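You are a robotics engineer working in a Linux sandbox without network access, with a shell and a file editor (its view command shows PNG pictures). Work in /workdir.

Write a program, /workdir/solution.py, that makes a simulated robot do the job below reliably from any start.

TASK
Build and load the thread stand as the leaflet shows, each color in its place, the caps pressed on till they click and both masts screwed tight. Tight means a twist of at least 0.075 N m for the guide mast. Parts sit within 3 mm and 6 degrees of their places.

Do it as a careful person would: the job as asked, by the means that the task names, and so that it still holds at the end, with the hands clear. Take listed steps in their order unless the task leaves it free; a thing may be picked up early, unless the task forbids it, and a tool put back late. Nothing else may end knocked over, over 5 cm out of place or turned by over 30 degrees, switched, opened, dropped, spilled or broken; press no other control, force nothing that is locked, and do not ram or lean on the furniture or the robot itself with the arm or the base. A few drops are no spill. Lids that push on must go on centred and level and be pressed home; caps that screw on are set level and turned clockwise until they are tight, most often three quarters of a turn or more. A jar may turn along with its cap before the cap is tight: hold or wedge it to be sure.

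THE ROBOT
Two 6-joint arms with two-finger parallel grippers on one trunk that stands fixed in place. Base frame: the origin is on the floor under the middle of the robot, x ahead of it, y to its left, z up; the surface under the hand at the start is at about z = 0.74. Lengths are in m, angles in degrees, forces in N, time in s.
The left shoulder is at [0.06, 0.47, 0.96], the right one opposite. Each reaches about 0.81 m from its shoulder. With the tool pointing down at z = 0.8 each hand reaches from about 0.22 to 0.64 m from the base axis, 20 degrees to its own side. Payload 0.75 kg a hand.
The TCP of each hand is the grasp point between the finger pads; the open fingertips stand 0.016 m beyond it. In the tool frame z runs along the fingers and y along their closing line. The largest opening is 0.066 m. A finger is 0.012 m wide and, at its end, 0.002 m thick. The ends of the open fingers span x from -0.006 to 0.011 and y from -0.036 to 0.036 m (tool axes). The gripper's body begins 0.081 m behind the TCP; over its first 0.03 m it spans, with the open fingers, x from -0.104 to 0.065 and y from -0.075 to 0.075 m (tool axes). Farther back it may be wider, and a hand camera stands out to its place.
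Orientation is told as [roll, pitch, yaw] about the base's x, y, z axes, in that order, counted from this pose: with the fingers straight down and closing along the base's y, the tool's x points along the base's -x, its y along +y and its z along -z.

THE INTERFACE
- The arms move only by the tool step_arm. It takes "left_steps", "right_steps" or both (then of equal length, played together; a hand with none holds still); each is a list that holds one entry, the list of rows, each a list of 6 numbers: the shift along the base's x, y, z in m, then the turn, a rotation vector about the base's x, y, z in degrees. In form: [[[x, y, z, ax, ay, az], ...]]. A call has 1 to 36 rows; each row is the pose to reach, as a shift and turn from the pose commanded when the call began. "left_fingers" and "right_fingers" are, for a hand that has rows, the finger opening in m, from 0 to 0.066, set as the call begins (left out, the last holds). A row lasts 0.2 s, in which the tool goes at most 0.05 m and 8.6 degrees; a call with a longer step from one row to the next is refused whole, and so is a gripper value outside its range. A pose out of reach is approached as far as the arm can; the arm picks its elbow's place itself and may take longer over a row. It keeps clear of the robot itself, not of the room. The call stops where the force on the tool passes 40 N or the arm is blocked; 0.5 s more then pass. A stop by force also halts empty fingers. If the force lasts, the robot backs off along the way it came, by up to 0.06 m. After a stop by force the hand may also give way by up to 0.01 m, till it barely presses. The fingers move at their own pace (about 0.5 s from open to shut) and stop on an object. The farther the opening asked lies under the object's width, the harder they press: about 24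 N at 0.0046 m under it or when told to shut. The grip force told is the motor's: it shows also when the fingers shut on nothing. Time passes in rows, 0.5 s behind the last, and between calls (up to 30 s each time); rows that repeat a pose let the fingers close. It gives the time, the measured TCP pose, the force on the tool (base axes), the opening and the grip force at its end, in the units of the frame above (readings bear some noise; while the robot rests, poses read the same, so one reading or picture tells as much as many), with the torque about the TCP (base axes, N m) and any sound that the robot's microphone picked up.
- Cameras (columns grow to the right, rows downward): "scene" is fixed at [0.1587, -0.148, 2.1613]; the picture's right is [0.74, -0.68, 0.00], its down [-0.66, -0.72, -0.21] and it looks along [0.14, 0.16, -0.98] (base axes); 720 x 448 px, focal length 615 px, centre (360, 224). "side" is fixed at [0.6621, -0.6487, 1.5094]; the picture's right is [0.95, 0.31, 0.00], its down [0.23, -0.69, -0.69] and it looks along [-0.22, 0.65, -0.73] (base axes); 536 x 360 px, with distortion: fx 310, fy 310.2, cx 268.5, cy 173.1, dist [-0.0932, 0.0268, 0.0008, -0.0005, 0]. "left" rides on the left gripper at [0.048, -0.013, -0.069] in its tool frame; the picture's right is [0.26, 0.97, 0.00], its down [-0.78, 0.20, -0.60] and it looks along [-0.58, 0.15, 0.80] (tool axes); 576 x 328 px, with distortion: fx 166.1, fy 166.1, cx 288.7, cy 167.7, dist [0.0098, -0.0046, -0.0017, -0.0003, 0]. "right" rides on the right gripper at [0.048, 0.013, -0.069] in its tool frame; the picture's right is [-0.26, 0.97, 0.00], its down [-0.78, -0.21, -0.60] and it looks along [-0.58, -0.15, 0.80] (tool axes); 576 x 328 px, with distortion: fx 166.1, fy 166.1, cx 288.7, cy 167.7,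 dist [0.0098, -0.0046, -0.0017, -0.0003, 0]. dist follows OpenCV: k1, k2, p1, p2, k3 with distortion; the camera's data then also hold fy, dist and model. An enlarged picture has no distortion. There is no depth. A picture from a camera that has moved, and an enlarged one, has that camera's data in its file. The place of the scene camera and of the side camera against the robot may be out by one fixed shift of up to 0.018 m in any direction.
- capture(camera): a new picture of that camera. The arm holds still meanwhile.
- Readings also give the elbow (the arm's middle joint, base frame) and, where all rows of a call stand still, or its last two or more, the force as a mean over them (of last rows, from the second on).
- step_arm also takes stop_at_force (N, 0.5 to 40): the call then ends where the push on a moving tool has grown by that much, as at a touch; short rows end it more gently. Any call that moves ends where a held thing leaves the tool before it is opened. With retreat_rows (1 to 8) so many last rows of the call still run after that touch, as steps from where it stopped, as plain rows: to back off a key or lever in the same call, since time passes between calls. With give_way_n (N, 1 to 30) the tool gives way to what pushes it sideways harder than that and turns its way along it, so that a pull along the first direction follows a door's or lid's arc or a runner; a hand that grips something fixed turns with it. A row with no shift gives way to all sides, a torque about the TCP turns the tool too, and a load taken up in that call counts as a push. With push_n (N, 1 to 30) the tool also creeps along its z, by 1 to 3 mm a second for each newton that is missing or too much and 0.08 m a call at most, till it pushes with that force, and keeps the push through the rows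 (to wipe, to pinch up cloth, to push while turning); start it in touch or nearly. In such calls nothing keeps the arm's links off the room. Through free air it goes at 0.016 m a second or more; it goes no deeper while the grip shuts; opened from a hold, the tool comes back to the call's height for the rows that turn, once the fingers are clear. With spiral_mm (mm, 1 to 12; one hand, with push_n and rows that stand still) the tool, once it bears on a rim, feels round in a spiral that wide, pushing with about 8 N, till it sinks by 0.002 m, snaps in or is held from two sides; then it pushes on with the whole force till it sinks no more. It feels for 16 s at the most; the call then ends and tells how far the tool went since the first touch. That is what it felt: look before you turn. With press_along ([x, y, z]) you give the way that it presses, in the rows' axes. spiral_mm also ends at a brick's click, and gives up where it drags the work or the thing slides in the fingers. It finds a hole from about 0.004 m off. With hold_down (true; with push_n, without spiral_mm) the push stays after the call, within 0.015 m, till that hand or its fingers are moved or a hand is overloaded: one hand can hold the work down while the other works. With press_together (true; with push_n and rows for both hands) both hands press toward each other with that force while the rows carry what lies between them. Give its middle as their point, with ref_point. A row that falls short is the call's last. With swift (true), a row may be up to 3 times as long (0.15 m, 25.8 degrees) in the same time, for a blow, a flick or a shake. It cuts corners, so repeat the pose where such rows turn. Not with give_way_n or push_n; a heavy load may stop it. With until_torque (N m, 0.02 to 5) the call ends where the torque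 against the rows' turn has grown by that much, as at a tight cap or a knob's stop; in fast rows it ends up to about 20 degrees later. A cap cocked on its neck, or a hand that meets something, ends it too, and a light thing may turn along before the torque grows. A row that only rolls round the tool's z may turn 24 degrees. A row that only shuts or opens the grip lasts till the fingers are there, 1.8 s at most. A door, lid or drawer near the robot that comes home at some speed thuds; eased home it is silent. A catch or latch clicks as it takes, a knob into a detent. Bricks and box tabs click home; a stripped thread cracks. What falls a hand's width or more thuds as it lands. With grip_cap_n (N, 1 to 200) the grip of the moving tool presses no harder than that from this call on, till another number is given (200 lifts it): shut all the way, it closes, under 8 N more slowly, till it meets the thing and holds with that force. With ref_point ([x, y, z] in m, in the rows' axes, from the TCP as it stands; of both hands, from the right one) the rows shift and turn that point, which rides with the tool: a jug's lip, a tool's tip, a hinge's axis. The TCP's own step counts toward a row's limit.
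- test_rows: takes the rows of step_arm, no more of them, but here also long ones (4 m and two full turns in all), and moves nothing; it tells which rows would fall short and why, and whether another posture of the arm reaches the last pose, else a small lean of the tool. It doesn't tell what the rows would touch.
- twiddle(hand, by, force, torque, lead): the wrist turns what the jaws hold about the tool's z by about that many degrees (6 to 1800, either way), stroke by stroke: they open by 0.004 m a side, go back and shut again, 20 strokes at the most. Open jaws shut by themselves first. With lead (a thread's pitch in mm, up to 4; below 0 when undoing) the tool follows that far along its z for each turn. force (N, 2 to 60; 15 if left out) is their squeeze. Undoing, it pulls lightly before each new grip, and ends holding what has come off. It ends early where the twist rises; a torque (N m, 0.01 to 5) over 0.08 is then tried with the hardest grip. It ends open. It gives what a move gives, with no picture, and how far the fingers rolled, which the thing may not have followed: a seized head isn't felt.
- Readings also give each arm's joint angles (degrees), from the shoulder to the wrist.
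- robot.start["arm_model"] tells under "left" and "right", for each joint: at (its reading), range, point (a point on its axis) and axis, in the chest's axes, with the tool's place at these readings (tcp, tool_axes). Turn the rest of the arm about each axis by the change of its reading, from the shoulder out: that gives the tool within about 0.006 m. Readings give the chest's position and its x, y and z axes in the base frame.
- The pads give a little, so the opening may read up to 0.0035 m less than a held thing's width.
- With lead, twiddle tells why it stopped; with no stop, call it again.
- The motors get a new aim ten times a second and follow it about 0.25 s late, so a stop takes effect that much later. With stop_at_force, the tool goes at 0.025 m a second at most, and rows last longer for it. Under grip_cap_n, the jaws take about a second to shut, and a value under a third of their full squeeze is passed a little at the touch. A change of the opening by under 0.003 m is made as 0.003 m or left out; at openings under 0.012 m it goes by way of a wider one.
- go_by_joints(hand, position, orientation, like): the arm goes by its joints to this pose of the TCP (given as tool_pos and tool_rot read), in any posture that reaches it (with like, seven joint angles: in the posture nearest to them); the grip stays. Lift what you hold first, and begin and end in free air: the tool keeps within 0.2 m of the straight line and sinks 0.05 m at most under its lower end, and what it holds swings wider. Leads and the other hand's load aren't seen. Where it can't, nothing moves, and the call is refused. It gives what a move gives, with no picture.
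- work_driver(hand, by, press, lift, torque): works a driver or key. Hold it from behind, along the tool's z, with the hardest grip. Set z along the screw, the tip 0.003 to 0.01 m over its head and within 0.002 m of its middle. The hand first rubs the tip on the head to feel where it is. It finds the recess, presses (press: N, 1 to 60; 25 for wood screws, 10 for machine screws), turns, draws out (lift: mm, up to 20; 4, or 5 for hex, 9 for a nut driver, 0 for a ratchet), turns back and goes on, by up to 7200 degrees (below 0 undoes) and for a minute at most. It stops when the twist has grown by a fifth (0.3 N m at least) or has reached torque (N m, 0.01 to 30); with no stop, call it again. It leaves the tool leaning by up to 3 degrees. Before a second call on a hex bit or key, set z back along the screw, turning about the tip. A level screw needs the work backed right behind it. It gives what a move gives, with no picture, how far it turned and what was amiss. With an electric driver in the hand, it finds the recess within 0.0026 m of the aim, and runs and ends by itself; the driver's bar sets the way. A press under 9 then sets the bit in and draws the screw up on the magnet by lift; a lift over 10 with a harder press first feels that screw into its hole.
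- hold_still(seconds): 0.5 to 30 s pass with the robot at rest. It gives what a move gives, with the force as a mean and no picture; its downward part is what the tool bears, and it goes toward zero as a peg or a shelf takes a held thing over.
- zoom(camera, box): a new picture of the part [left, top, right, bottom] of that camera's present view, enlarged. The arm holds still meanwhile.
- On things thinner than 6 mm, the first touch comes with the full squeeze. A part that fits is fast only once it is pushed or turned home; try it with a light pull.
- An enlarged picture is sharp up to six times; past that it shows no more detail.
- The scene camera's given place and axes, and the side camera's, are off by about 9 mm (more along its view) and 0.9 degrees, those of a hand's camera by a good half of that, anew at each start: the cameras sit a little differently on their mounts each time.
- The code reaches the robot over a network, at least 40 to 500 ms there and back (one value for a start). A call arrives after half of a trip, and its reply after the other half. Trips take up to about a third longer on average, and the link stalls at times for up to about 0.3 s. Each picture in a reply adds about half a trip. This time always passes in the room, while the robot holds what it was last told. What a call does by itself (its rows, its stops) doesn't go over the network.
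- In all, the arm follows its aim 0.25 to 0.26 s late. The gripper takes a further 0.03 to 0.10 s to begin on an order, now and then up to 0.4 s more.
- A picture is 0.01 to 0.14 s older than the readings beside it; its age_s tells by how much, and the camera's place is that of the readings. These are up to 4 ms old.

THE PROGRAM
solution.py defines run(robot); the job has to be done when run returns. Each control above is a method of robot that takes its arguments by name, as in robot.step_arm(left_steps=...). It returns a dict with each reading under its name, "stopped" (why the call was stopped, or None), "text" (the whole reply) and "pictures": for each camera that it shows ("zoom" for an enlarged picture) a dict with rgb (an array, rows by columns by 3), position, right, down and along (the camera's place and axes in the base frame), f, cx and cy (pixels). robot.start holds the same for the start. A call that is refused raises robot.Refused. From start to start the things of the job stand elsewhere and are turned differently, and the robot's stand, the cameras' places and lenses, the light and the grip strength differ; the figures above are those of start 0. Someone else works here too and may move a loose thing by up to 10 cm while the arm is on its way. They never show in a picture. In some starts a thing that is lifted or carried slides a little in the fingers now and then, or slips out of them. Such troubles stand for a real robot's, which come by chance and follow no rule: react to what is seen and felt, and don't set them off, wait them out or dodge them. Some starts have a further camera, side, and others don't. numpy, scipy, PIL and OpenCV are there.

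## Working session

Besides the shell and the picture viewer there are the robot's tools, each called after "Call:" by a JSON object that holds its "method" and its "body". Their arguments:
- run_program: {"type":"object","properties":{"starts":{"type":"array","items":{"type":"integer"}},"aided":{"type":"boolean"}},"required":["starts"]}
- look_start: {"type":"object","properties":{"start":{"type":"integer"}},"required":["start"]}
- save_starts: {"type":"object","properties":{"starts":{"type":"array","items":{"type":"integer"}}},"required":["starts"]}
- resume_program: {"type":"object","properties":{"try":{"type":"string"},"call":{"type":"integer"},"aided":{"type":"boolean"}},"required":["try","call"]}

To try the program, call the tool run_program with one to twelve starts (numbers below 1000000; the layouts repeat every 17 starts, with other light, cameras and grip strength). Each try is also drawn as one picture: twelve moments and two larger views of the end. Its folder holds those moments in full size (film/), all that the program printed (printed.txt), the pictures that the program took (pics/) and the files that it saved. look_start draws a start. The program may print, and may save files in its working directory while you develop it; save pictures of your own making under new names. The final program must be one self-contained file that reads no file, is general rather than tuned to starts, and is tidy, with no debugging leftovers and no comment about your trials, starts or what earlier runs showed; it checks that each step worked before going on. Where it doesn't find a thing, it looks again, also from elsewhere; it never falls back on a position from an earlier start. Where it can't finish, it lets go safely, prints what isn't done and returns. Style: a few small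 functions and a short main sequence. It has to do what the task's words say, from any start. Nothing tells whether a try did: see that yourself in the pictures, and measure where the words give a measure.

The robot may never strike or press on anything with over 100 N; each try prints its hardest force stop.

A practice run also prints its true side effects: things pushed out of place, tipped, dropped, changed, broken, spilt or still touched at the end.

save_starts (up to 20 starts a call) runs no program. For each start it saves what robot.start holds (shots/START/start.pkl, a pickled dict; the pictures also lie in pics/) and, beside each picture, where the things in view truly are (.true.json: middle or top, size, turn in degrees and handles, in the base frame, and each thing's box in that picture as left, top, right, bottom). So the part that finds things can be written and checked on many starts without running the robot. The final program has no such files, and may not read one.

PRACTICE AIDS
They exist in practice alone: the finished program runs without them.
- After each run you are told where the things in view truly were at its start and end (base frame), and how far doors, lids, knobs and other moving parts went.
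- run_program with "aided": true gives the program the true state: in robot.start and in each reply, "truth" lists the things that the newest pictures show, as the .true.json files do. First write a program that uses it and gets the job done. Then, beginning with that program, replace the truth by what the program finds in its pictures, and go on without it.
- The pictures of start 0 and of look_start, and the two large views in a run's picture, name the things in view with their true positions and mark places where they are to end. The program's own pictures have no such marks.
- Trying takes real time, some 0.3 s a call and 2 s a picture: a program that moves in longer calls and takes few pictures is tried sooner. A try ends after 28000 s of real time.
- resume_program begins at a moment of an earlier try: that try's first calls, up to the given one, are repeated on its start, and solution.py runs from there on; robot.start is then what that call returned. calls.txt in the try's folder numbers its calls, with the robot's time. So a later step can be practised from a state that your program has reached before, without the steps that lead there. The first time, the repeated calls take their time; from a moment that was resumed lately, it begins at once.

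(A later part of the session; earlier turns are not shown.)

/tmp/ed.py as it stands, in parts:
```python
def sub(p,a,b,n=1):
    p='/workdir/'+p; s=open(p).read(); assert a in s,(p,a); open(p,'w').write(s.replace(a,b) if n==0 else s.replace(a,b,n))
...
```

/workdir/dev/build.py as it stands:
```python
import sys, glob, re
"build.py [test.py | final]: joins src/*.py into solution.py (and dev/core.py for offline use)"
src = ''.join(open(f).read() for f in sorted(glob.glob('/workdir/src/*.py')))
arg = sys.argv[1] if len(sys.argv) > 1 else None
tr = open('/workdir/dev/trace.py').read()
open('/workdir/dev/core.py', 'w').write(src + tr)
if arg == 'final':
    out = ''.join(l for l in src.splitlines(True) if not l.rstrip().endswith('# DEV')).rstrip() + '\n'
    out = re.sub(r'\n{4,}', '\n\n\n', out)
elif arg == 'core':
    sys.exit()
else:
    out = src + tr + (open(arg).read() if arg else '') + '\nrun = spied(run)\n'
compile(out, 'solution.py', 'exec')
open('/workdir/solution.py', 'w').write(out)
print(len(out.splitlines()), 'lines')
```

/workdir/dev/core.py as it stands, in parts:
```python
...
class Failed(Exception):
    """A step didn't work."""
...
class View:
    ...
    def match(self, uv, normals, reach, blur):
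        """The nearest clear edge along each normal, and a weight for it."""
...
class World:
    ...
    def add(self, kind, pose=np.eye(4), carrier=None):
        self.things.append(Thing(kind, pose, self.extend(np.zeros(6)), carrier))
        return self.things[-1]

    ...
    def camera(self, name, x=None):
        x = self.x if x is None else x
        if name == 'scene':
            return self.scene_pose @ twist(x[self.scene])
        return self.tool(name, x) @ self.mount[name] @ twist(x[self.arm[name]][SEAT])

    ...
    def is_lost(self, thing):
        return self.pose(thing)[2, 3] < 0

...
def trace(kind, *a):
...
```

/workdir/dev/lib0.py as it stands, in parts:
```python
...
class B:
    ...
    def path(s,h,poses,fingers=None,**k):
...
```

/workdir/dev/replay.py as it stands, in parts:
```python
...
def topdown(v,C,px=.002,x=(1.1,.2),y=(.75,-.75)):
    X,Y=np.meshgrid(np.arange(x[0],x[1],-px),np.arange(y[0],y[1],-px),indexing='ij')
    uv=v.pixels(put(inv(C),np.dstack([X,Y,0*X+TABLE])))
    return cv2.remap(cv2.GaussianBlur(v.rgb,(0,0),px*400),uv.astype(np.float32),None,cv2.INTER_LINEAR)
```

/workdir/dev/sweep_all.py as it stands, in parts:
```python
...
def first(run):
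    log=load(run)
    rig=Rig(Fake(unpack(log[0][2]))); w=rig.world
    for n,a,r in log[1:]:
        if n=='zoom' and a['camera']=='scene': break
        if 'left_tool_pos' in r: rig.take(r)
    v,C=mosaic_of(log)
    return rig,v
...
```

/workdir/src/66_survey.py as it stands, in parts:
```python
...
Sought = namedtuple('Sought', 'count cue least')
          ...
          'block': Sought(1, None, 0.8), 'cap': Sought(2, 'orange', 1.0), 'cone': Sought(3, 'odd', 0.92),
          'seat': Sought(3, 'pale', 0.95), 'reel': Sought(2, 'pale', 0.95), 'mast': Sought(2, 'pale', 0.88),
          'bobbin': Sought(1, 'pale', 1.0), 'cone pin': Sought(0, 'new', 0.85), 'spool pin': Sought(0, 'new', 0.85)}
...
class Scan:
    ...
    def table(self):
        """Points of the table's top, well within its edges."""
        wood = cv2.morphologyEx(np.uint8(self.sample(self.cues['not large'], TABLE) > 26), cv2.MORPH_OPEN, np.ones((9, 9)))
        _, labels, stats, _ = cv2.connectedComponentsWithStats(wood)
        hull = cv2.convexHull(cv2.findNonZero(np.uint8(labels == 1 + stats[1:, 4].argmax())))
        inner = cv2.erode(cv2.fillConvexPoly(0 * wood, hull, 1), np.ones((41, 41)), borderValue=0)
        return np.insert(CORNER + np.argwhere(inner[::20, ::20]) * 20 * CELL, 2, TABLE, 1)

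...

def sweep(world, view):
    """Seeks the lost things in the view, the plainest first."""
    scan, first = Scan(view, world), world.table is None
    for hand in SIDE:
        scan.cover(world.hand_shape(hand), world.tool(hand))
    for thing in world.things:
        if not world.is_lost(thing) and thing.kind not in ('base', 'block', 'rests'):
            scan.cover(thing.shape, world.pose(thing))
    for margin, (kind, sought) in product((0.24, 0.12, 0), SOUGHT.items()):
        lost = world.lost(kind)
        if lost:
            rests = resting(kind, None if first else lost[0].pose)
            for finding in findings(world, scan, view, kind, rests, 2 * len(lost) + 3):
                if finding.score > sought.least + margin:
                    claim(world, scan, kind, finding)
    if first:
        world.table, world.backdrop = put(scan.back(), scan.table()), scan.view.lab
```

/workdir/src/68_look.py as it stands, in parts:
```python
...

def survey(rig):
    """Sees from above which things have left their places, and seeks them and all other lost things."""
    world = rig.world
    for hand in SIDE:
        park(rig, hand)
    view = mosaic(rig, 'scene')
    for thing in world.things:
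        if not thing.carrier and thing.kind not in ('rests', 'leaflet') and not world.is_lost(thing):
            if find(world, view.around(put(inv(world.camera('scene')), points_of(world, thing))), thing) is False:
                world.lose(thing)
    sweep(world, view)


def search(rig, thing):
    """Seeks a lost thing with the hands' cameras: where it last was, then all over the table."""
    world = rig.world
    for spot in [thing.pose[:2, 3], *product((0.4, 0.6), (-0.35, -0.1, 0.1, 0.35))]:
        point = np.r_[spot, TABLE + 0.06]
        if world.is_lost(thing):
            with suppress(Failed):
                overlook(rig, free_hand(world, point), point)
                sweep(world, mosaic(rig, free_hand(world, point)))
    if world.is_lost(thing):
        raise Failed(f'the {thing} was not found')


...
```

```bash
cd /workdir && cat src/50_world.py src/70_plan.py
```

```text
# ---------------------------------------------------------------- the estimate of arms, cameras and things

def spread(flat, height, tilt, yaw=0.01):
    """Standard deviations of a pose, from mm and degrees."""
    return np.r_[np.array([flat, flat, height]) * MM, np.array([tilt, tilt, yaw]) * DEG]


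def covariance(deviations, axes):
    """That of a pose whose deviations are told in the frame axes."""
    R = axes[:3, :3]
    A = np.block([[R, np.cross(axes[:3, 3], R.T).T], [0 * R, R]]) * deviations
    return A @ A.T


class Thing:
    """Its pose is kept in the frame of its carrier: a hand's name, another thing, or None for the room."""

    def __init__(self, kind, pose, at, carrier):
        self.kind, self.shape, self.pose, self.at, self.carrier = kind, SHAPES[kind], pose, at, carrier
        self.colour, self.done = None, False
        self.home, self.fitting = None, 0   # the pose and carrier that it was taken from, and its hold's cost at the goal
        self.failures = []                  # tool poses at which something went wrong with it

    def __str__(self):
        return f'{self.colour} {self.kind}' if self.colour else self.kind


class World:
    """An extended Kalman filter."""

    def __init__(self, scene_pose):
        self.x, self.P = np.zeros(0), np.zeros((0, 0))
        self.arm = {hand: self.extend(ARM_SPREAD) for hand in SIDE}
        self.scene, self.scene_pose = self.extend(spread(12, 16, 0.9, 0.9)), scene_pose
        self.q, self.width, self.mount, self.things = {}, {}, {}, []
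        self.table = self.backdrop = None   # points of the table, and how it looked, as first seen from above

    def extend(self, deviations):
        at = np.arange(len(deviations)) + len(self.x)
        self.x, self.P = np.pad(self.x, (0, len(at))), np.pad(self.P, (0, len(at)))
        self.P[at, at] = deviations ** 2
        return at

    def add(self, kind, pose=np.eye(4), carrier=None):
        self.things.append(Thing(kind, pose, self.extend(np.zeros(6)), carrier))
        return self.things[-1]

    def all(self, kind):
        return [t for t in self.things if t.kind == kind]

    def table_points(self):
        return put(self.camera('scene'), self.table)

    def tool(self, hand, x=None):
        return forward(hand, self.q[hand], (self.x if x is None else x)[self.arm[hand]])

    def camera(self, name, x=None):
        x = self.x if x is None else x
        if name == 'scene':
            return self.scene_pose @ twist(x[self.scene])
        return self.tool(name, x) @ self.mount[name] @ twist(x[self.arm[name]][SEAT])

    def own(self, thing, x=None):
        return thing.pose @ twist((self.x if x is None else x)[thing.at])

    def pose(self, item, x=None):
        if isinstance(item, Thing):
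            return self.pose(item.carrier, x) @ self.own(item, x)
        return self.tool(item, x) if item else np.eye(4)

    def columns(self, *items):
        """The entries of the state that these things and cameras depend on."""
        return set().union(*[{*i.at, *self.columns(i.carrier)} if isinstance(i, Thing) else self.arm.get(i, self.scene)
                             for i in items if i])

    def joints(self, hand, T, near=np.zeros(6)):
        return backward(hand, T, self.x[self.arm[hand]], near)

    def moved(self, hand, q):
        """Takes new joint readings; the passing joint errors fade as the arm moves."""
        keep = np.exp(-abs(q - self.q.get(hand, q)).max() / (25 * DEG))
        at = self.arm[hand][DRIFT]
        self.x[at] *= keep
        self.P[at] *= keep
        self.P[:, at] *= keep
        self.P[at, at] += (1 - keep ** 2) * DRIFT_SPREAD ** 2
        self.q[hand] = q

    def doubt(self, thing, deviations, point=None, axes=np.eye(4)):
        """A covariance of the thing's pose, told along the axes and about a point: its origin, if none is given.

        The spin of a round thing is left out, as nothing tells it.
        """
        pose, kept = self.pose(thing), np.diag([1] * 5 + [thing.kind not in ROUND])
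        return kept @ covariance(deviations, inv(pose) @ frame(pose[:3, 3] if point is None else point, axes[:3, :3])) @ kept

    def loosen(self, thing, doubt):
        self.P[np.ix_(thing.at, thing.at)] += doubt

    def reset(self, thing, pose, carrier=None):
        """Forgets where the thing was and takes this pose for certain."""
        thing.pose, thing.carrier = pose, carrier
        self.x[thing.at] = self.P[thing.at] = self.P[:, thing.at] = 0

    def lose(self, thing):
        """Sinks a thing whose place isn't known under the floor, where it is in nobody's way."""
        self.reset(thing, raised(self.pose(thing), -9))

    def is_lost(self, thing):
        return self.pose(thing)[2, 3] < 0

    def lost(self, kind):
        return [t for t in self.all(kind) if not t.carrier and self.is_lost(t)]

    def hand_over(self, thing, carrier, move=np.eye(4)):
        """Gives the thing to a carrier, where it is or after a move in its own frame."""
        pose_of = lambda x: inv(self.pose(carrier, x)) @ self.pose(thing, x) @ move
        pose, F = pose_of(self.x), np.eye(len(self.x))
        F[thing.at] = jacobian(lambda x: untwist(inv(pose) @ pose_of(x)), self.x, self.columns(thing, carrier))[1]
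        self.P = F @ self.P @ F.T
        thing.pose, thing.carrier, self.x[thing.at] = pose, carrier, 0

    def update(self, measure, columns, H, h):
        """Takes a measurement of measure(x) in information form: matrix H and vector h."""
        x = self.x
        for _ in range(2):
            value, G = jacobian(measure, x, columns)
            K = self.P @ G.T @ np.linalg.inv(np.eye(len(H)) + H @ G @ self.P @ G.T)
            x = self.x + K @ (h - H @ (value + G @ (self.x - x)))
        P = self.P - K @ H @ G @ self.P
        self.x, self.P = x, (P + P.T) / 2

    def insist(self, measure, items, deviations):
        """Takes the knowledge that measure(x) is about zero."""
        self.update(measure, self.columns(*items), np.diag(np.asarray(deviations) ** -2.0), np.zeros(len(deviations)))

    def hand_shape(self, hand):
        return hand_shape(round(self.width[hand], 3))

    def hiders(self, camera, *sought):
        """All that may stand between the camera and what is sought."""
        back = inv(self.camera(camera))
        found = [(t.shape, back @ self.pose(t), 0.5 * MM) for t in self.things if t not in sought]
        for hand in SIDE:
            shape = finger_shape(round(self.width[hand] + 4 * MM, 3)) if hand == camera else self.hand_shape(hand)
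            found.append((shape, back @ self.tool(hand), 1.5 * MM))
        return found

    def expect(self, camera, item, shape, move=np.eye(4)):
        """The item's pose in the camera's frame, its deviation as the state changes, and the covariance of that.

        Last comes the covariance that no fit gets under.
        """
        C = inv(self.camera(camera)) @ self.pose(item) @ move
        deviation = lambda x: untwist(inv(self.camera(camera, x) @ C) @ self.pose(item, x) @ move)
        G = jacobian(deviation, self.x, self.columns(camera, item))[1]
        ray = put(inv(C), [0, 0, 0]) - shape.middle
        floor = np.diag(spread(0.08, 0.08, 0.1, 0.1) ** 2)
        floor[:3, :3] += np.outer(ray, ray) * 0.003 ** 2
        return C, deviation, G @ self.P @ G.T + floor, floor

    def observe(self, view, shape, item, hiders, least, doubt=0, near=None):
        """Fits the shape of a thing or hand in the view and takes the fit in, if at least this share of it fits.

        The search covers the covariance near, or else the estimate's own and a doubt whether the thing has moved.
        """
        C, deviation, S, floor = self.expect(view.camera, item, shape)
        search = S + doubt if near is None else near + floor
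        x, H, share, _ = fit(view, shape, C, search, hiders)
        pull, soften = np.linalg.solve(search, x), np.linalg.inv(np.eye(6) + H @ floor)
        H, h = soften @ H, soften @ (H @ x + pull)
        moved = evidence(S + doubt, H, h) - evidence(S, H, h)
        trace('see', view, shape, C, x, hiders, share, np.sqrt(x @ pull), item, moved)  # DEV
        if share < least or x @ pull > 36:
            return False
        if moved > 4:
            self.loosen(item, doubt)
        self.update(deviation, self.columns(view.camera, item), H, h)
        return True

    def see(self, view, thing, least, doubt=0, near=None):
        return self.observe(view, thing.shape, thing, self.hiders(view.camera, thing), least, doubt, near)

    def rethink(self, view, thing, moves, doubt, margin):
        """Moves the thing by one of the moves, in its own frame, if it then fits better by this margin."""
        hiders, C = self.hiders(view.camera, thing), inv(self.camera(view.camera)) @ self.pose(thing)
        moves = [np.eye(4)] + sorted(moves, key=lambda move: -glance(view, thing.shape, C @ move, hiders))[:5]
        fits = [fit(view, thing.shape, C @ move, self.expect(view.camera, thing, thing.shape, move)[2] + doubt, hiders)
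                for move in moves]
        best = max(range(len(fits)), key=lambda i: fits[i].merit)
        trace('rethink', thing, moves[best], fits[0], fits[best])  # DEV
        if fits[best].share > 0.4 and fits[best].merit > margin * fits[0].merit:
            self.hand_over(thing, thing.carrier, moves[best])
            self.loosen(thing, doubt)

    def is_hidden(self, view, thing):
        C = inv(self.camera(view.camera)) @ self.pose(thing)
        shown, whole = [len(view.outline(thing.shape, C, hiders)[0]) for hiders in (self.hiders(view.camera, thing), ())]
        return shown < max(25, whole / 2)


def evidence(S, H, h):
    """The log of how well the covariance S accounts for a measurement in information form."""
    return (h @ np.linalg.solve(np.linalg.inv(S) + H, h) - np.linalg.slogdet(np.eye(6) + H @ S)[1]) / 2


@lru_cache(None)
def finger_shape(width):
    return Shape(*fingers(width))


@lru_cache(None)
def hand_shape(width):
    return Shape(*PALM, *fingers(width))



# ---------------------------------------------------------------- choosing hands, grips and stops

PAD = np.array([4, 0, 9]) * MM
# For each kind: the height at which it is best gripped, its width there, and the opening that passes over it, in mm.
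GRIPS = {'cone pin': (54, 8, 24), 'spool pin': (48, 8, 24), 'seat': (21, 20.5, 38), 'cone': (37, 37, 54),
         'reel': (36, 31.5, 50), 'cap': (12, 17, 32), 'bobbin': (10, 20.8, 36), 'mast': (105, 14, 32),
         'guide': (7.5, 22, 36)}

# A way to hold a thing: its cost so far, its further cost at the goal, the tool's pose in the thing's frame before
# and after the closing fingers have squared the thing, and the tool's poses in the room for taking and putting it.
Hold = namedtuple('Hold', 'cost fitting hand grip squared tools')


class Site:
    """Where a thing goes: at xy of the host, or of the room, down from the height entry to seat, in mm.

    It is let go the height short over its seat.
    """

    def __init__(self, host, xy, entry, seat, short=0, resting=np.eye(4)):
        self.host, self.xy, self.resting = host, xy, resting
        self.seat, self.depth, self.short = seat * MM, (entry - seat) * MM, short * MM

    def pose(self, world, height=0.0):
        """The pose of a thing that is at this height over its seat."""
        host = world.pose(self.host)
        point = put(host, np.r_[np.multiply(self.xy, MM), self.seat + height])
        return frame(point, about(2, yaw_of(host))) @ self.resting


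def grip_pose(point, R, beyond=0):
    """The tool's pose in the frame of a thing that it holds at this point, which may lie some mm beyond the pads' middle."""
    return frame(np.array(point) * MM, R) @ frame(-PAD - beyond * MM * UP)


def fits_in_hand(kind, grip):
    points = put(inv(grip), SHAPES[kind].points)
    return (min(solid.distance(points).min() for solid in PALM) > 3 * MM and
            finger_shape((GRIPS[kind][1] + 4) * MM).distance(points).min() > 0)


@lru_cache(None)
def grips(kind, lying):
    """All the holds for a thing of this kind."""
    shape, height = SHAPES[kind], GRIPS[kind][0]
    if kind == 'guide':
        # A rolled hand has to go deeper, or its higher finger rides over the edge.
        found = [(abs(roll) / 10 + abs(skew) / 3 + max(0, beyond + abs(roll) / 5) ** 2 / 3 + (beyond < -3) / 3,
                  (s / 60) ** 2 + (tilt / 40) ** 4,
                  [0, s, height], leaning(90 * DEG, tilt * DEG), beyond, about(1, roll * DEG) @ about(2, skew * DEG))
                 for s in (0, -35, -65, -118, -132) for tilt in (0, 15, 30, 40, 47, 53)
                 for roll in (0, 10, -10, 20, -20, 28, -28) for skew in (0, 7, -7, 14, -14, 20, -20)
                 for beyond in ((1, -3) if abs(roll) < 20 else (-3, -6))]
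    elif lying:
        found = [(abs(share - 0.4) * 3 + beyond / 3 + abs(skew) / 4, np.inf,
                  [0, 0, share * shape.middle[2] * 2 / MM], leaning(0, tilt * DEG), beyond, about(0, skew * DEG))
                 for share in (0.25, 0.4, 0.55, 0.7) for tilt in (-75, -60, -52, -45, 65, 75, 90, 105, 120, 130, 138)
                 for beyond in ((3.5, 6.5, 9) if 'pin' in kind else (0, 3.5)) for skew in (0, 25, -25)]
    else:
        found = [(0, ((tilt - 25) / 15 if kind == 'mast' else (tilt - 35) / 35) ** 2,
                  [0, 0, height], leaning(0, tilt * DEG), 0, np.eye(3))
                 for tilt in (0, 8, 15, 25, 35, 43, 50, 57, 65, 75)]
    return [Hold(cost, fitting, hand, grip_pose(point, slant @ R, beyond), grip_pose(point, R, beyond), ())
            for cost, fitting, point, R, beyond, slant in found
            if fits_in_hand(kind, grip_pose(point, R, beyond)) for hand in SIDE]


@lru_cache(None)
def spins(count):
    return np.array([frame(R=about(2, a)) for a in np.arange(count) * 2 * np.pi / count])


def strains(world, hand, tools, height):
    """How awkward each tool pose is for the arm that comes down to it from this height."""
    low = world.joints(hand, tools)
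    high = world.joints(hand, raised(tools, height), low)
    room = np.minimum(joint_room(low), joint_room(high)) * (low[:, 4] * high[:, 4] > 0)
    return np.where(room > 0, (8 * DEG / (room + 2 * DEG)) ** 2 + 0.15 * (low[:, 3] ** 2 + low[:, 5] ** 2), np.inf)


class Planner:
    """Finds the holds with which a thing can be taken and put."""

    def __init__(self, world, thing, to_come=()):
        self.world, self.thing, self.things = world, thing, obstacles(world, thing, others=to_come)
        self.body = hand_shape(GRIPS[thing.kind][2] * MM).points
        self.corners = self.body[ConvexHull(self.body).vertices]
        self.turns = spins(48 if thing.kind in ROUND else 2)

    def crowding(self, hand, T, height):
        """How tight the way down to the tool pose is."""
        points = arm_points(self.world, hand, self.world.joints(hand, T), self.body)
        if clearance(points, self.things) < 1.5 * MM:
            return np.inf
        gap = min(clearance(points + z * UP, self.things) for z in (10 * MM, height / 2, height))
        return (8 * MM / gap) ** 2 if gap > 2.5 * MM else np.inf

    def easiest(self, holds, pose, height=HOVER, count=1):
        """The cheapest of the holds for coming down from a height to the thing's pose, or to one that looks the same."""
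        poses, queue, found = pose @ self.turns, [], {}
        for hand in {hold.hand for hold in holds}:
            own = [n for n, hold in enumerate(holds) if hold.hand == hand]
            tools = (poses @ np.array([holds[n].grip for n in own])[:, None]).reshape(-1, 4, 4)
            costs = np.repeat([holds[n].cost for n in own], len(poses)) + 8 * tools[:, 2, 1] ** 2
            costs += strains(self.world, hand, tools, height)
            costs += sum(3 * (norm(tools - tool, axis=(1, 2)) < 0.6) for tool in self.thing.failures)
            costs[(tools[:, 2, :3] @ self.corners.T).min(1) + tools[:, 2, 3] < TABLE - 0.5 * MM] = np.inf
            queue += [(costs[i], own[i // len(poses)], i % len(poses), False) for i in np.flatnonzero(costs < 40)]
        heapq.heapify(queue)
        while queue and len(found) < count and queue[0][0] < 40:
            cost, n, i, checked = heapq.heappop(queue)
            hold = holds[n]
            if checked:
                found.setdefault(n, hold._replace(cost=cost, grip=hold.squared, tools=(*hold.tools, poses[i] @ hold.grip)))
            elif n not in found:
                heapq.heappush(queue, (cost + self.crowding(hold.hand, poses[i] @ hold.grip, height), n, i, True))
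        return list(found.values())

    def putting(self, holds, site, count=1):
        """The cheapest of the holds for putting the thing down; one that is held low may be let go just over the table."""
        spare = 5 * MM * (self.thing.carrier in SIDE and not site.host)
        return self.easiest(holds, site.pose(self.world, site.short + spare), site.depth + HOVER, count)

    def fitting(self, holds, site, count=1):
        """The same for the thing's goal, where some holds do better than others, unless it is only a stop on the table."""
        return self.putting([hold._replace(cost=hold.cost + hold.fitting) if site.host else hold for hold in holds],
                            site, count)

    def stops(self, site, lying):
        """Free sites where the thing may rest for a while, the nearest to its goal first."""
        world, kind, table = self.world, self.thing.kind, self.world.table_points()
        if 'pin' in kind and not lying:
            found = [Site(world.all('base')[0], xy, BASE_TOP, PIN_FOOT) for xy in CONE_HOLES + SPOOL_HOLES]
        else:
            ways = [np.eye(4)] if kind in ROUND else spins(24)[:12]
            if lying:
                ways = [raised(pose, -TABLE) for pose in resting(kind, True)[1::12]]
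            found = [Site(None, p[:2] / MM, TABLE / MM, TABLE / MM, 0, way) for way in ways for p in table
                     if p[0] < 0.62 and abs(p[1]) < 0.5]
        for stop in sorted(found, key=lambda s: norm((s.pose(world) - site.pose(world))[:2, 3])):
            points = put(stop.pose(world), self.thing.shape.points) + stop.depth * UP
            if (norm(points[::20, None, :2] - table[:, :2], axis=2).min(1).max() < 0.04 and
                    all(clearance(points + z * UP, self.things) > 25 * MM for z in (0.026, 0.06))):
                yield stop

    def detours(self, starts, ends, stops, best):
        """Legs to stops where one of the holds ends can take over, till none can be much cheaper than the best."""
        for n, stop in enumerate(islice(stops, 150 if starts and ends else 0)):
            if best < starts[0].cost + ends[0].cost + 4 + n / 30:
                break
            for onward in self.easiest(ends, stop.pose(self.world), stop.depth + HOVER):
                for hold in self.putting(starts, stop):
                    best = min(best, hold.cost + onward.cost + 2)
                    yield hold.cost + onward.cost + 2, hold, stop

    def starts(self):
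        """The hold in which the thing is, or the best ones to take it with."""
        thing, pose, grip = self.thing, self.world.pose(self.thing), inv(self.world.own(self.thing))
        if thing.carrier in SIDE:
            return [Hold(0, thing.fitting, thing.carrier, grip, grip, ())]
        return self.easiest(grips(thing.kind, not is_standing(pose)), pose, count=16)

    def next_leg(self, site, direct=False):
        """A hold and the site to take the thing to with it: the goal, or a stop from which other holds get there."""
        kind, pose, starts = self.thing.kind, self.world.pose(self.thing), self.starts()
        legs = [(hold.cost, hold, site) for hold in self.fitting(starts, site)]
        best = legs[0][0] if legs else np.inf
        if best > 7 and not direct:
            legs += self.detours(starts, self.fitting(grips(kind, False), site, 8), self.stops(site, False), best)
        if not legs and kind in ROUND and (not is_standing(pose) or self.thing.carrier in SIDE):
            raising = [hold for hold in grips(kind, True) if hold.grip[2, 2] < -0.1]
            legs += self.detours(starts, raising, self.stops(site, True), best)
        TR['why'] = len(starts)  # DEV
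        if not legs:
            raise Failed(f'no hand can bring the {self.thing} to its place')
        return min(legs, key=lambda leg: leg[0])[1:]
```

```bash
cd /workdir && python dev/build.py core && python dev/sweep_all.py 051_start176 && cat dev/replay.py | head -60
```

```text
051_start176 lost ['mast'] bad [] 18s 366 base 129/69 leaf 121/103 guid 139/109 bloc 106/68 cap 128/97 cone 127/90 seat 129/78 reel 122/68 mast 99/72 bobb 138/89
import sys; sys.path.insert(0,'/workdir/dev')
from core import *
import core
KIND={'thread stand base':'base','thread guide':'guide','cone pin':'cone pin','spool pin':'spool pin','cone seat':'seat','thread cone':'cone','thread reel':'reel','wound bobbin':'bobbin'}
class Fake:
    def __init__(s,start): s.start=start
def load(run):
    log=pickle.load(open(f'/workdir/runs/{run}/log.pkl','rb'))
    return log
def views(log):
    "yields (index, rig, view)"
    rig=Rig(Fake(unpack(log[0][2]))); w=rig.world
    yield 0,rig,None
    for i,(name,args,r) in enumerate(log[1:],1):
        if name=='zoom':
            p=unpack(r)['pictures']['zoom']; c=args['camera']
            if c in SIDE: w.moved(c,polish(c,camera_pose(p)@inv(w.mount[c]),w.q[c]))
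            yield i,rig,view_of(c,p)
        elif 'left_tool_pos' in r: rig.take(r)
def mosaic_of(log):
    s=unpack(log[0][2])['pictures']['scene']
    tiles=[unpack(r)['pictures']['zoom'] for n,a,r in log if n=='zoom' and a['camera']=='scene'][:9]
    whole={k:3*s[k] for k in ('f','cx','cy')}; size=tuple(3*np.array(s['rgb'].shape[1::-1]))
    rgb=cv2.resize(s['rgb'],size)
    for t in tiles:
        k=whole['f']/t['f']
        M=np.array([[k,0,whole['cx']-.5-k*(t['cx']-.5)],[0,k,whole['cy']-.5-k*(t['cy']-.5)]])
        cv2.warpAffine(t['rgb'],M,size,rgb,borderMode=cv2.BORDER_TRANSPARENT)
    return view_of('scene',{**whole,'rgb':rgb}),camera_pose(s)
def topdown(v,C,px=.002,x=(1.1,.2),y=(.75,-.75)):
    X,Y=np.meshgrid(np.arange(x[0],x[1],-px),np.arange(y[0],y[1],-px),indexing='ij')
    uv=v.pixels(put(inv(C),np.dstack([X,Y,0*X+TABLE])))
    return cv2.remap(cv2.GaussianBlur(v.rgb,(0,0),px*400),uv.astype(np.float32),None,cv2.INTER_LINEAR)
```

```bash
cd /workdir && cat > /tmp/v176.py <<'E'
import sys; sys.path.insert(0,'/workdir/dev')
from sweep_all import *
rig,v=first('051_start176')
im=topdown(v,rig.world.camera('scene'),px=.001,x=(.8,.2),y=(.1,-.7))
cv2.imwrite('/tmp/a.png',im[...,::-1])
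E
python /tmp/v176.py; python - <<'E'
import cv2,numpy as np
a=cv2.imread('/tmp/a.png'); b=cv2.imread('/tmp/sw/051_start176.jpg')
print(a.shape,b.shape)
b=cv2.copyMakeBorder(b,0,0,0,a.shape[1]-b.shape[1],0) if a.shape[1]>b.shape[1] else b[:,:a.shape[1]]
cv2.imwrite('/tmp/a.png',np.vstack([a,b]))
E
```

```text
(601, 800, 3) (350, 700, 3)
```

View /tmp/a.png

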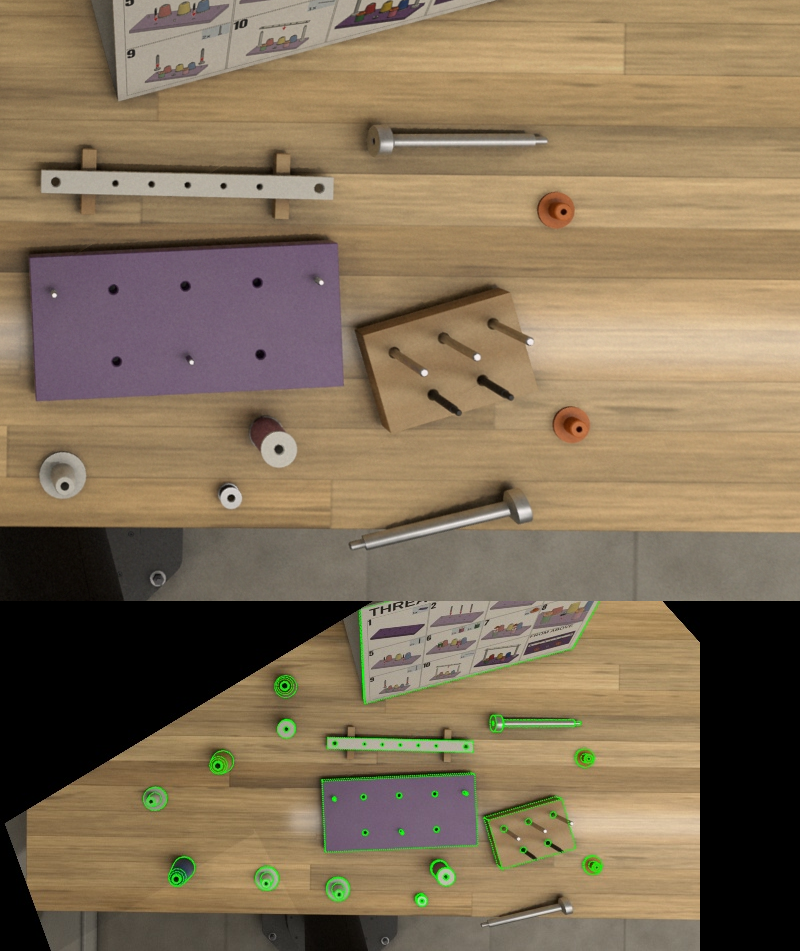

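```bash
cd /workdir && python - <<'E'
import glob,re
C={'base':1,'leaflet':1,'guide':1,'block':1,'cap':2,'cone':3,'seat':3,'reel':2,'mast':2,'bobbin':1}
from collections import defaultdict
T=defaultdict(list);F=defaultdict(list)
for f in sorted(glob.glob('runs/0[3-5]*/trace.txt')):
    seen=set()
    for l in open(f).read().splitlines()[:60]:
        m=re.match(r'#1[01] scan (\w+) \|(.*)',l)
        if m and m[1] in C and m[1] not in seen:
            seen.add(m[1]); x=sorted([int(y.rstrip('L')) for y in m[2].split(',') if y.strip()])[::-1]+[0]*4
            T[m[1]].append((x[C[m[1]]-1],f[5:-10])); F[m[1]].append((x[C[m[1]]],f[5:-10]))
for k in C: print(k,len(T[k]),'true min',sorted(T[k])[:5],'\n    false max',sorted(F[k])[::-1][:4])
E
```

```text
base 92 true min [(110, '037_start76'), (113, '033_start48'), (115, '051_start180'), (116, '033_start51'), (117, '033_start60')] 
    false max [(88, '047_start169'), (87, '051_start179'), (86, '047_start158'), (85, '047_start171')]
leaflet 92 true min [(96, '038_start87'), (107, '037_start70'), (111, '039_start91'), (111, '047_start158'), (113, '047_start168')] 
    false max [(124, '051_start177'), (122, '042_start151'), (121, '038_start84'), (116, '051_start187')]
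guide 92 true min [(127, '037_start73'), (130, '037_start70'), (130, '047_start168'), (131, '033_start47'), (131, '042_start147')] 
    false max [(113, '047_start172'), (112, '042_start153'), (112, '042_start146'), (112, '040_start132')]
block 92 true min [(92, '033_start51'), (92, '039_start101'), (93, '042_start153'), (94, '047_start170'), (95, '033_start50')] 
    false max [(111, '040_start105'), (92, '033_start48'), (90, '037_start76'), (86, '051_start179')]
cap 92 true min [(117, '051_start186'), (118, '042_start147'), (119, '039_start101'), (119, '039_start96'), (120, '037_start68')] 
    false max [(139, '038_start84'), (118, '033_start48'), (112, '033_start50'), (112, '033_start45')]
cone 92 true min [(110, '037_start76'), (110, '042_start150'), (111, '033_start60'), (111, '047_start173'), (112, '038_start88')] 
    false max [(130, '037_start72'), (127, '042_start148'), (125, '039_start98'), (112, '051_start186')]
seat 92 true min [(115, '040_start135'), (117, '047_start157'), (119, '037_start69'), (119, '042_start152'), (122, '033_start60')] 
    false max [(135, '047_start169'), (134, '040_start105'), (132, '039_start91'), (106, '042_start155')]
reel 92 true min [(115, '051_start181'), (116, '037_start65'), (116, '038_start80'), (116, '039_start99'), (117, '040_start116')] 
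    false max [(129, '038_start81'), (106, '040_start116'), (104, '037_start71'), (102, '040_start105')]
mast 92 true min [(93, '033_start48'), (94, '042_start155'), (95, '039_start91'), (98, '037_start65'), (98, '051_start179')] 
    false max [(106, '033_start60'), (105, '051_start184'), (104, '038_start78'), (104, '037_start67')]
bobbin 92 true min [(114, '039_start93'), (121, '039_start95'), (124, '038_start78'), (124, '039_start99'), (124, '042_start150')] 
    false max [(141, '040_start105'), (139, '038_start87'), (120, '038_start88'), (116, '051_start180')]
```

```bash
cd /workdir && cat src/75_handle.py src/77_fasten.py src/65_motion.py
```

```text
# ---------------------------------------------------------------- taking and putting

WIGGLE = [(2 + 0.3 * n, 0.2 * MM * n * np.cos(1.4 * n), 0.2 * MM * n * np.sin(1.4 * n)) for n in range(10)]


def holds(rig, hand, thing):
    return 0.6 < (rig.world.width[hand] / MM + 1.3) / GRIPS[thing.kind][1] < 1.35


def grasp(rig, hand, thing):
    """Shuts the fingers on the thing, which squares it between them."""
    world = rig.world
    rig.fingers(hand, 0)
    trace('grip', thing, '%.1f' % (world.width[hand] / MM))  # DEV
    if not holds(rig, hand, thing):
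        rig.fingers(hand, GRIPS[thing.kind][2] * MM)
        raise Failed(f'the fingers missed the {thing}')
    thing.home = world.own(thing), thing.carrier
    world.hand_over(thing, hand)
    tool, free = world.tool(hand), 2 if thing.kind in ROUND else 1
    if not is_standing(world.pose(thing)):
        world.loosen(thing, swung(world, thing, 3 * DEG, 1 * MM))
    squaring = np.array([0.5 * MM, 4 * MM, 0.5 * MM, 8 * DEG, 0.7 * DEG, 8 * DEG])
    world.loosen(thing, world.doubt(thing, squaring, put(tool, PAD), tool))
    point = put(inv(world.own(thing)), PAD) * (np.arange(3) >= free)
    world.insist(lambda x: np.r_[put(world.own(thing, x), point)[1], world.own(thing, x)[1, free:3]], [thing],
                 [0.3 * MM] + [1 * DEG] * (3 - free))


def take(rig, thing, hold):
    """Comes down on the thing, looking as it goes, and grips it."""
    world, hand = rig.world, hold.hand
    relative = inv(world.pose(thing)) @ hold.tools[0]
    above = points_of(world, thing)[:, 2].max() + 25 * MM - hold.tools[0][2, 3]
    reach(rig, hand, hold.tools[0], max(HOVER, above), GRIPS[thing.kind][2] * MM)
    for height in (15 * MM, 0):
        if look(rig, hand, [thing])[0] is False:
            raise Failed(f'the {thing} is not where it was')
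        glide(rig, hand, raised(world.pose(thing) @ relative, height))
    trace('at', fmt(untwist(inv(world.pose(thing) @ relative) @ world.tool(hand))[:3] / MM))  # DEV
    grasp(rig, hand, thing)
    thing.fitting = hold.fitting


def offset(world, thing, site):
    """Where the thing is against its seat."""
    return world.pose(thing)[:3, 3] - site.pose(world)[:3, 3]


def gap(world, thing, site):
    """How high the thing is over its seat; the guide, at its higher end."""
    return offset(world, thing, site)[2] + (thing.kind == 'guide') * abs(world.pose(thing)[2, 1]) * MAST_STUDS[0][1] * MM


def is_engaged(world, thing, site):
    return thing.carrier is site.host and norm(offset(world, thing, site)[:2]) < 3 * MM


def sits(world, thing, site):
    return is_engaged(world, thing, site) and gap(world, thing, site) < 3 * MM


def sight(rig, hand, thing, site, swing=0):
    """Looks at the whole base, then closely at the thing, its site and what is there; tells if all is as expected."""
    world, host = rig.world, site.host
    if not host:
        return look(rig, hand, [thing], swing=swing)[0] is not False
    base = host.carrier or host
    if thing.kind == 'guide':
        looks = [look(rig, camera, [base, *world.all('mast'), thing], swing=swing) for camera in (hand, 'scene')]
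        return any(found[0] and found[-1] for found in looks)
    stack = [host] + [t for t in world.things if t.carrier is host and t.done] if host.carrier else []
    around = site.pose(world, site.depth)[:3, 3] + 30 * MM * np.r_[np.eye(3)[:2], -np.eye(3)]
    whole = look(rig, hand, [base])
    close = np.vstack([points_of(world, thing), around])
    *below, found = whole + look(rig, hand, [base, *stack, thing], close, still=base, swing=swing)
    return found is not False and (any(below) or False not in below)


def press(rig, hand, thing, centred, pushes, done):
    """Presses the held thing straight down, push after push, till done().

    A push is a force and a shift from the tool pose centred. Each joint is bent as far as that force would bend it,
    and what drifts all the same is taken back.
    """
    world, bias, held = rig.world, 0, rig.world.own(thing)[:3, 3]
    for force, *shift in takewhile(lambda _: not done(), pushes):
        q = world.joints(hand, frame([*shift, world.pose(thing)[2, 3] - put(centred, held)[2]]) @ centred, world.q[hand])
        slopes = jacobian(lambda q: put(forward(hand, q), held), q)[1]
        bias += 0.6 * (q - world.q[hand])
        rig.drive(hand, [q + bias - force * slopes[2] / STIFFNESS], touching=True, pace=0.2)
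        trace('press', '%.1f' % force, rig.sounds, fmt((world.pose(thing)[:3, 3] - put(centred, held)) / MM), fmt(rig.reading[hand + '_ft_force']))  # DEV


def lower(rig, thing, hold, site):
    """Carries the thing to its site and lets it down into it; anew, and then a little aside, if it stands on the rim."""
    world, hand = rig.world, hold.hand
    turned = frame(R=(inv(site.pose(world)) @ hold.tools[-1] @ world.own(thing))[:3, :3])
    aim = lambda height, aside=np.zeros(3): frame(aside) @ site.pose(world, height) @ turned @ inv(world.own(thing))
    reach(rig, hand, aim(site.depth), HOVER - 5 * MM)
    if not sight(rig, hand, thing, site) and site.host:
        raise Failed(f'the {thing} or its place is not where it was')
    inside = lambda: gap(world, thing, site) < (max(site.depth - 4 * MM, site.short + 2 * MM) if site.host else 8 * MM)
    stroke = (12 if thing.kind == 'guide' else 8) * MM
    for aside in np.outer([0, 0, 1.5, -1.5, 3, -3], about(2, yaw_of(aim(0)))[:, 0] * MM):
        for height in (10 * MM, 7 * MM, 4 * MM):
            glide(rig, hand, aim(site.depth + height, aside))
            sight(rig, hand, thing, site)
            trace('over', fmt(offset(world, thing, site) / MM))  # DEV
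            if norm((offset(world, thing, site) - aside)[:2]) < (1.5 * MM if site.host else 5 * MM):
                break
        glide(rig, hand, aim(max(site.depth - stroke, site.short - 2 * MM), aside), touching=True, pace=0.2)
        trace('read', fmt(offset(world, thing, site) / MM), fmt(rig.reading[hand + '_ft_force']))  # DEV
        stuck = not inside()
        if stuck:
            press(rig, hand, thing, aim(site.depth, aside), WIGGLE, inside)
            world.loosen(thing, swung(world, thing, 3 * DEG))
        sight(rig, hand, thing, site, swing=15 * stuck)
        trace('seen', fmt(offset(world, thing, site) / MM), 'entry %.0f' % (site.depth / MM))  # DEV
        if inside():
            break
        glide(rig, hand, aim(site.depth + 20 * MM))
    else:
        raise Failed(f'the {thing} does not go in')
    if gap(world, thing, site) > site.short + 1.5 * MM:
        glide(rig, hand, aim(site.short - 2 * MM, aside), touching=True, pace=0.2)
        trace('down', fmt(offset(world, thing, site) / MM), fmt(rig.reading[hand + '_ft_force']))  # DEV


def let_go(rig, hand, thing, site):
    """Opens the fingers, draws back and sees that the thing sits in its site."""
    world = rig.world
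    world.hand_over(thing, site.host)
    rig.fingers(hand, GRIPS[thing.kind][2] * MM)
    if site.host:
        world.reset(thing, frame(np.r_[site.xy, 0] * MM + site.seat * UP, about(2, yaw_of(thing.pose))), site.host)
    else:
        thing.pose = raised(thing.pose, -offset(world, thing, site)[2])
    play = spread(0.3, 0.4, 1 if 'pin' in thing.kind else 0.4) if site.host else spread(1.5, 1, 1)
    world.loosen(thing, world.doubt(thing, play))
    rise(rig, hand, 30 * MM)
    seen = sight(rig, hand, thing, site)
    trace('left', thing, fmt(offset(world, thing, site) / MM), 'tilt', fmt(world.pose(thing)[:2, 2] / DEG))  # DEV
    if not seen or (site.host and not sits(world, thing, site)):
        raise Failed(f'the {thing} does not sit in its place')



# ---------------------------------------------------------------- pressing and screwing

TIGHT, TURNS, SWING = 0.1, 6, 70 * DEG


def swing_round(rig, hand, mast, goal, **options):
    """Swings the tool round the mast toward this heading from the arm's bearing; gives the angle that it managed."""
    world, things = rig.world, obstacles(rig.world, mast)
    axis, start, path = frame(world.pose(mast)[:3, 3]), world.tool(hand), [world.q[hand]]
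    room = lambda q: min(1, joint_room(q) / (4 * DEG),
                         clearance(arm_points(world, hand, q, world.hand_shape(hand).points), things) / (8 * MM))
    angle = (bearing(hand, axis[:3, 3]) + goal - yaw_of(start) + np.pi) % (2 * np.pi) - np.pi
    steps = 1 + int(abs(angle) / (7.5 * DEG))
    for share in np.arange(1, steps + 1) / steps:
        q = world.joints(hand, axis @ frame(R=about(2, share * angle)) @ inv(axis) @ start, path[-1])
        if room(q) < room(path[-1]) or abs(q - path[-1]).max() > 25 * DEG:
            break
        path.append(q)
    rig.drive(hand, path, **options)
    return abs(angle) * (len(path) - 1) / steps


def regrip(rig, hand, mast, site, tilt, heading, shut=True):
    """Lets go of the mast, swings to the heading, centres the fingers on it and shuts them."""
    world, (height, _, opening) = rig.world, GRIPS['mast']
    rig.fingers(hand, opening * MM)
    swing_round(rig, hand, mast, heading)
    world.loosen(mast, world.doubt(mast, spread(0.1, 0.5, 0.3)))
    world.loosen(site.host, world.doubt(site.host, spread(1.5, 0, 0, 0.5), world.pose(mast)[:3, 3]))
    if not look(rig, hand, [mast, site.host], points_of(world, mast), 25 * MM, still=site.host)[0]:
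        raise Failed('the mast is not on its stud')
    glide(rig, hand, frame(site.pose(world)[:3, 3]) @ grip_pose([0, 0, height], leaning(yaw_of(world.tool(hand)), tilt)))
    if shut:
        rig.fingers(hand, 0)
        if not holds(rig, hand, mast):
            raise Failed('the fingers missed the mast')


def twists(rig, hand, mast, site, tilt, shut):
    """The twists that the wrist feels on a short way clockwise round the mast."""
    regrip(rig, hand, mast, site, tilt, 20 * DEG, shut)
    for heading in np.arange(13, -16, -7) * DEG:
        swing_round(rig, hand, mast, heading, touching=shut)
        yield rig.reading[hand + '_torque'][2]


def screw(rig, hand, mast, site):
    """Turns the mast down its thread, and on till the fingers slip on it at a twist that is felt to be enough."""
    world = rig.world
    world.hand_over(mast, site.host)
    tilt = np.arccos(-world.tool(hand)[2, 2])
    turned = swing_round(rig, hand, mast, -SWING, touching=True)
    for _ in range(40):
        regrip(rig, hand, mast, site, tilt, SWING)
        turned += swing_round(rig, hand, mast, -SWING, touching=True)
        trace('stroke', '%.0f' % (turned / DEG), 'gap', fmt(offset(world, mast, site) / MM), 'base', fmt(world.pose(site.host)[:2, 3] / MM))  # DEV
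        if turned > TURNS * 2 * np.pi:
            gripping, free = [list(twists(rig, hand, mast, site, tilt, shut)) for shut in (True, False)]
            trace('twists', gripping, free, rig.reading['clock'])  # DEV
            if max(gripping) - np.mean(free) > TIGHT:
                return
    raise Failed('the mast does not get tight')


def click_on(rig, hand, cap, site):
    """Presses the cap harder and harder till it clicks."""
    world = rig.world
    centred = frame(-offset(world, cap, site) * [1, 1, 0]) @ world.tool(hand)
    press(rig, hand, cap, centred, [(force, 0, 0) for force in np.arange(4, 32, 1.5)],
          lambda: 'snap' in rig.sounds or norm(rig.reading[hand + '_ft_force']) > 36)
    rig.drive(hand, [world.q[hand]])
    world.hand_over(cap, site.host)
    if 'snap' not in rig.sounds:
        raise Failed('the cap does not click')



# ---------------------------------------------------------------- moving without touching anything

PLATFORM = Shape(box(-400, 185, -620, 620, 760, 855),
                 *[Lathe([(120, 850), (85, 950), (85, 1050)], at=(60, 470 * side, 0)) for side in SIDE.values()])
HOVER = 45 * MM


def parked(hand):
    return np.array([-90 * SIDE[hand], -35, 130, 0, 85, 0]) * DEG


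def obstacles(world, skip=None, others=()):
    """Shape, middle and inverse pose of all that stands about, and of other shapes in their poses."""
    found = [(t.shape, world.pose(t)) for t in world.things if t.carrier not in SIDE and t is not skip]
    return [(shape, put(pose, shape.middle), inv(pose)) for shape, pose in [*found, *others, (PLATFORM, np.eye(4))]]


def arm_points(world, hand, q, body):
    """Points of the forearm and of the body that the tool carries."""
    elbow, wrist, tool = links(hand, q, world.x[world.arm[hand]])
    axis = np.linspace(wrist, (wrist + elbow) / 2, 8)
    return np.vstack([put(tool, body), *(axis + 0.035 * way for way in np.r_[np.eye(3), -np.eye(3)])])


def clearance(points, things):
    """How far the points stay from the table and the things, up to 4 cm."""
    least, low, high = min(0.04, points[:, 2].min() - TABLE + 2 * MM), points.min(0), points.max(0)
    for shape, middle, back in things:
        if least > 0 and norm(middle - np.clip(middle, low, high)) < shape.radius + least:
            local = put(back, points)
            near = (abs(local - shape.middle) < shape.half + least).all(1)
            if near.any():
                least = min(least, shape.distance(local[near]).min())
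    return least


def line(world, hand, q, T, step=10 * MM):
    """Joint readings along the straight way from the readings q to the tool pose T."""
    start = forward(hand, q, world.x[world.arm[hand]])
    way, path = untwist(inv(start) @ T), [q]
    count = int(max(norm(way[:3]) / step, norm(way[3:]) / (3 * DEG))) + 1
    for i in range(count):
        path.append(world.joints(hand, start @ twist(way * (i + 1) / count), path[-1]))
    return path[1:]


def glide(rig, hand, T, **options):
    """Goes straight to the tool pose, or as far over it as keeps arm and hand off the table."""
    world, q = rig.world, rig.world.q[hand]
    lowest = arm_points(world, hand, world.joints(hand, T, q), world.hand_shape(hand).points)[:, 2].min()
    return rig.drive(hand, line(world, hand, q, raised(T, max(0, TABLE + 0.5 * MM - lowest))), **options)


def rise(rig, hand, height, **options):
    return glide(rig, hand, raised(rig.world.tool(hand), height), **options)


def lifted(world, hand, q, top):
    """Joint readings on a way up to the height top: straight as far as the joints allow, else by the shoulder alone."""
    path, tool = [q], lambda q: forward(hand, q, world.x[world.arm[hand]])
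    for step in np.diff([*np.arange(tool(q)[2, 3], top - 1 * MM, 0.02), top]):
        last = path[-1]
        q = world.joints(hand, raised(tool(last), step), last)
        straight = joint_room(q) > min(0, joint_room(last)) and abs(q - last).max() < 10 * DEG
        path.append(q if straight else last - [0, step / 0.6, 0, 0, 0, 0])
    return path


def corners_between(a, b):
    """The corners of a way from the joint readings a to b on which the wrist, if it has to turn over, does so alone."""
    if a[4] * b[4] >= 0:
        return [a, b]
    straight, bend = a + (b - a) * a[4] / (a[4] - b[4]), np.eye(6)[4] * np.sign(a[4]) * 11 * DEG
    return [a, straight + bend, straight - bend, b]


def travel(rig, hand, goal, width=None):
    """Goes to the joint readings goal, over the top of whatever stands in the way."""
    world, routes = rig.world, []
    things, ends = obstacles(world), (world.q[hand], goal)
    body = np.vstack([world.hand_shape(hand).points] +
                     [put(world.own(t), t.shape.points) for t in world.things if t.carrier == hand])
    for top in np.arange(min(forward(hand, q, world.x[world.arm[hand]])[2, 3] for q in ends), 1.25, 0.03):
        out, back = [lifted(world, hand, q, top) for q in ends]
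        corners = corners_between(out[-1], back[-1])
        across = np.vstack([np.linspace(a, b, 2 + int(abs(b - a).max() / (3 * DEG))) for a, b in zip(corners, corners[1:])])
        routes.append((min(clearance(arm_points(world, hand, q, body), things) for q in across), out, corners, back))
        if routes[-1][0] > 0.03:
            break
    least, out, corners, back = max(routes, key=lambda route: route[0])
    if least < 0.01:
        raise Failed(f'there is no free way for the {hand} hand')
    if len(corners) > 2:
        rig.drive(hand, out + corners[1:2])
        rig.swing(hand, corners[2])
        out = []
    rig.drive(hand, out + back[::-1], width)


def park(rig, hand):
    if abs(rig.world.q[hand] - parked(hand)).max() > 10 * DEG:
        travel(rig, hand, parked(hand))


def reach(rig, hand, T, height, width=None):
    """Brings the hand to a height over the tool pose T, with the other one out of the way."""
    park(rig, OTHER[hand])
    travel(rig, hand, lifted(rig.world, hand, rig.world.joints(hand, T), T[2, 3] + height)[-1], width)
```

```bash
cd /workdir && cp -r src /tmp/src_bak7 && python - <<'E'
exec(open('/tmp/ed.py').read())
sub('src/66_survey.py','def sweep(world, view):\n    """Seeks the lost things in the view, the plainest first."""','def sweep(world, view, leniency=0.0):\n    """Seeks the lost things in the view, the plainest first."""')
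sub('src/66_survey.py','finding.score > sought.least + margin:','finding.score > sought.least + margin - leniency:')
sub('src/66_survey.py',"'mast': Sought(2, 'pale', 0.88)","'mast': Sought(2, 'pale', 0.84)")
sub('src/68_look.py','def survey(rig):','def survey(rig, leniency=0.0):')
sub('src/68_look.py','    sweep(world, view)\n','    sweep(world, view, leniency)\n')
sub('src/68_look.py','''where it last was, then all over the table."""''','''where it last was, then all over the table. Last, a faint sign will do."""''')
sub('src/68_look.py','''    if world.is_lost(thing):
        raise Failed(f'the {thing} was not found')


def is_double''','''    if world.is_lost(thing):
        survey(rig, 0.15)
    if world.is_lost(thing):
        raise Failed(f'the {thing} was not found')


def is_double''')
E
cat /tmp/ed.py; grep -n "== leg\|Trying\|Giving\|DROP\|drop" runs/051_start178/trace.txt | cut -c1-150 | tail -40
```

```text
def sub(p,a,b,n=1):
    p='/workdir/'+p; s=open(p).read(); assert a in s,(p,a); open(p,'w').write(s.replace(a,b) if n==0 else s.replace(a,b,n))
def cut(p,a,b,new):
    p='/workdir/'+p; s=open(p).read(); i=s.index(a); j=s.index(b,i) if b else len(s); open(p,'w').write(s[:i]+new+s[j:])
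50:#46 == leg cone pin right cost 0.8 goal  t117
56:#55 == leg cone pin right cost 0.2 goal held t138
85:#78 == leg cone pin right cost 0.8 goal  t172
91:#86 == leg cone pin right cost 0.2 goal held t188
110:#101 == leg cone pin right cost 0.6 goal  t212
116:#109 == leg cone pin right cost 0.4 goal held t228
142:#129 == leg seat right cost 0.8 goal  t256
148:#137 == leg seat right cost 0.6 goal held t273
170:#151 == leg seat right cost 1.3 goal  t297
176:#159 == leg seat right cost 0.7 goal held t314
198:#173 == leg seat left cost 1.0 goal  t340
205:#184 == leg seat left cost 0.7 goal held t364
206:DROP seat at [425.3 339.2 865.7] call 185
208:Trying again, as it was dropped.
227:#206 == leg seat left cost 3.0 stop  t404
233:#214 == leg seat left cost 1.2 stop held t428
242:#224 == leg seat left cost 1.1 stop  t456
249:#234 == leg seat left cost 0.5 stop held t482
258:#243 == leg seat left cost 1.2 stop  t501
264:Trying again, as the fingers missed the seat.
283:#266 == leg seat left cost 3.4 stop  t548
289:#275 == leg seat left cost 0.9 stop held t577
298:#284 == leg seat left cost 2.4 stop  t601
304:#292 == leg seat left cost 0.8 stop held t622
313:#301 == leg seat left cost 2.2 stop  t644
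319:#309 == leg seat left cost 0.8 stop held t666
328:#318 == leg seat left cost 2.3 stop  t686
334:#326 == leg seat left cost 0.8 stop held t707
343:#335 == leg seat left cost 2.2 stop  t727
349:#343 == leg seat left cost 0.8 stop held t748
358:#352 == leg seat left cost 2.2 stop  t769
364:#360 == leg seat left cost 0.8 stop held t790
373:#369 == leg seat left cost 2.2 stop  t811
379:Giving up, as the seat does not get to its place. Not in place: guide, cap, cap, red cone, yellow cone, blue cone, seat, green reel, pink reel, ma
```

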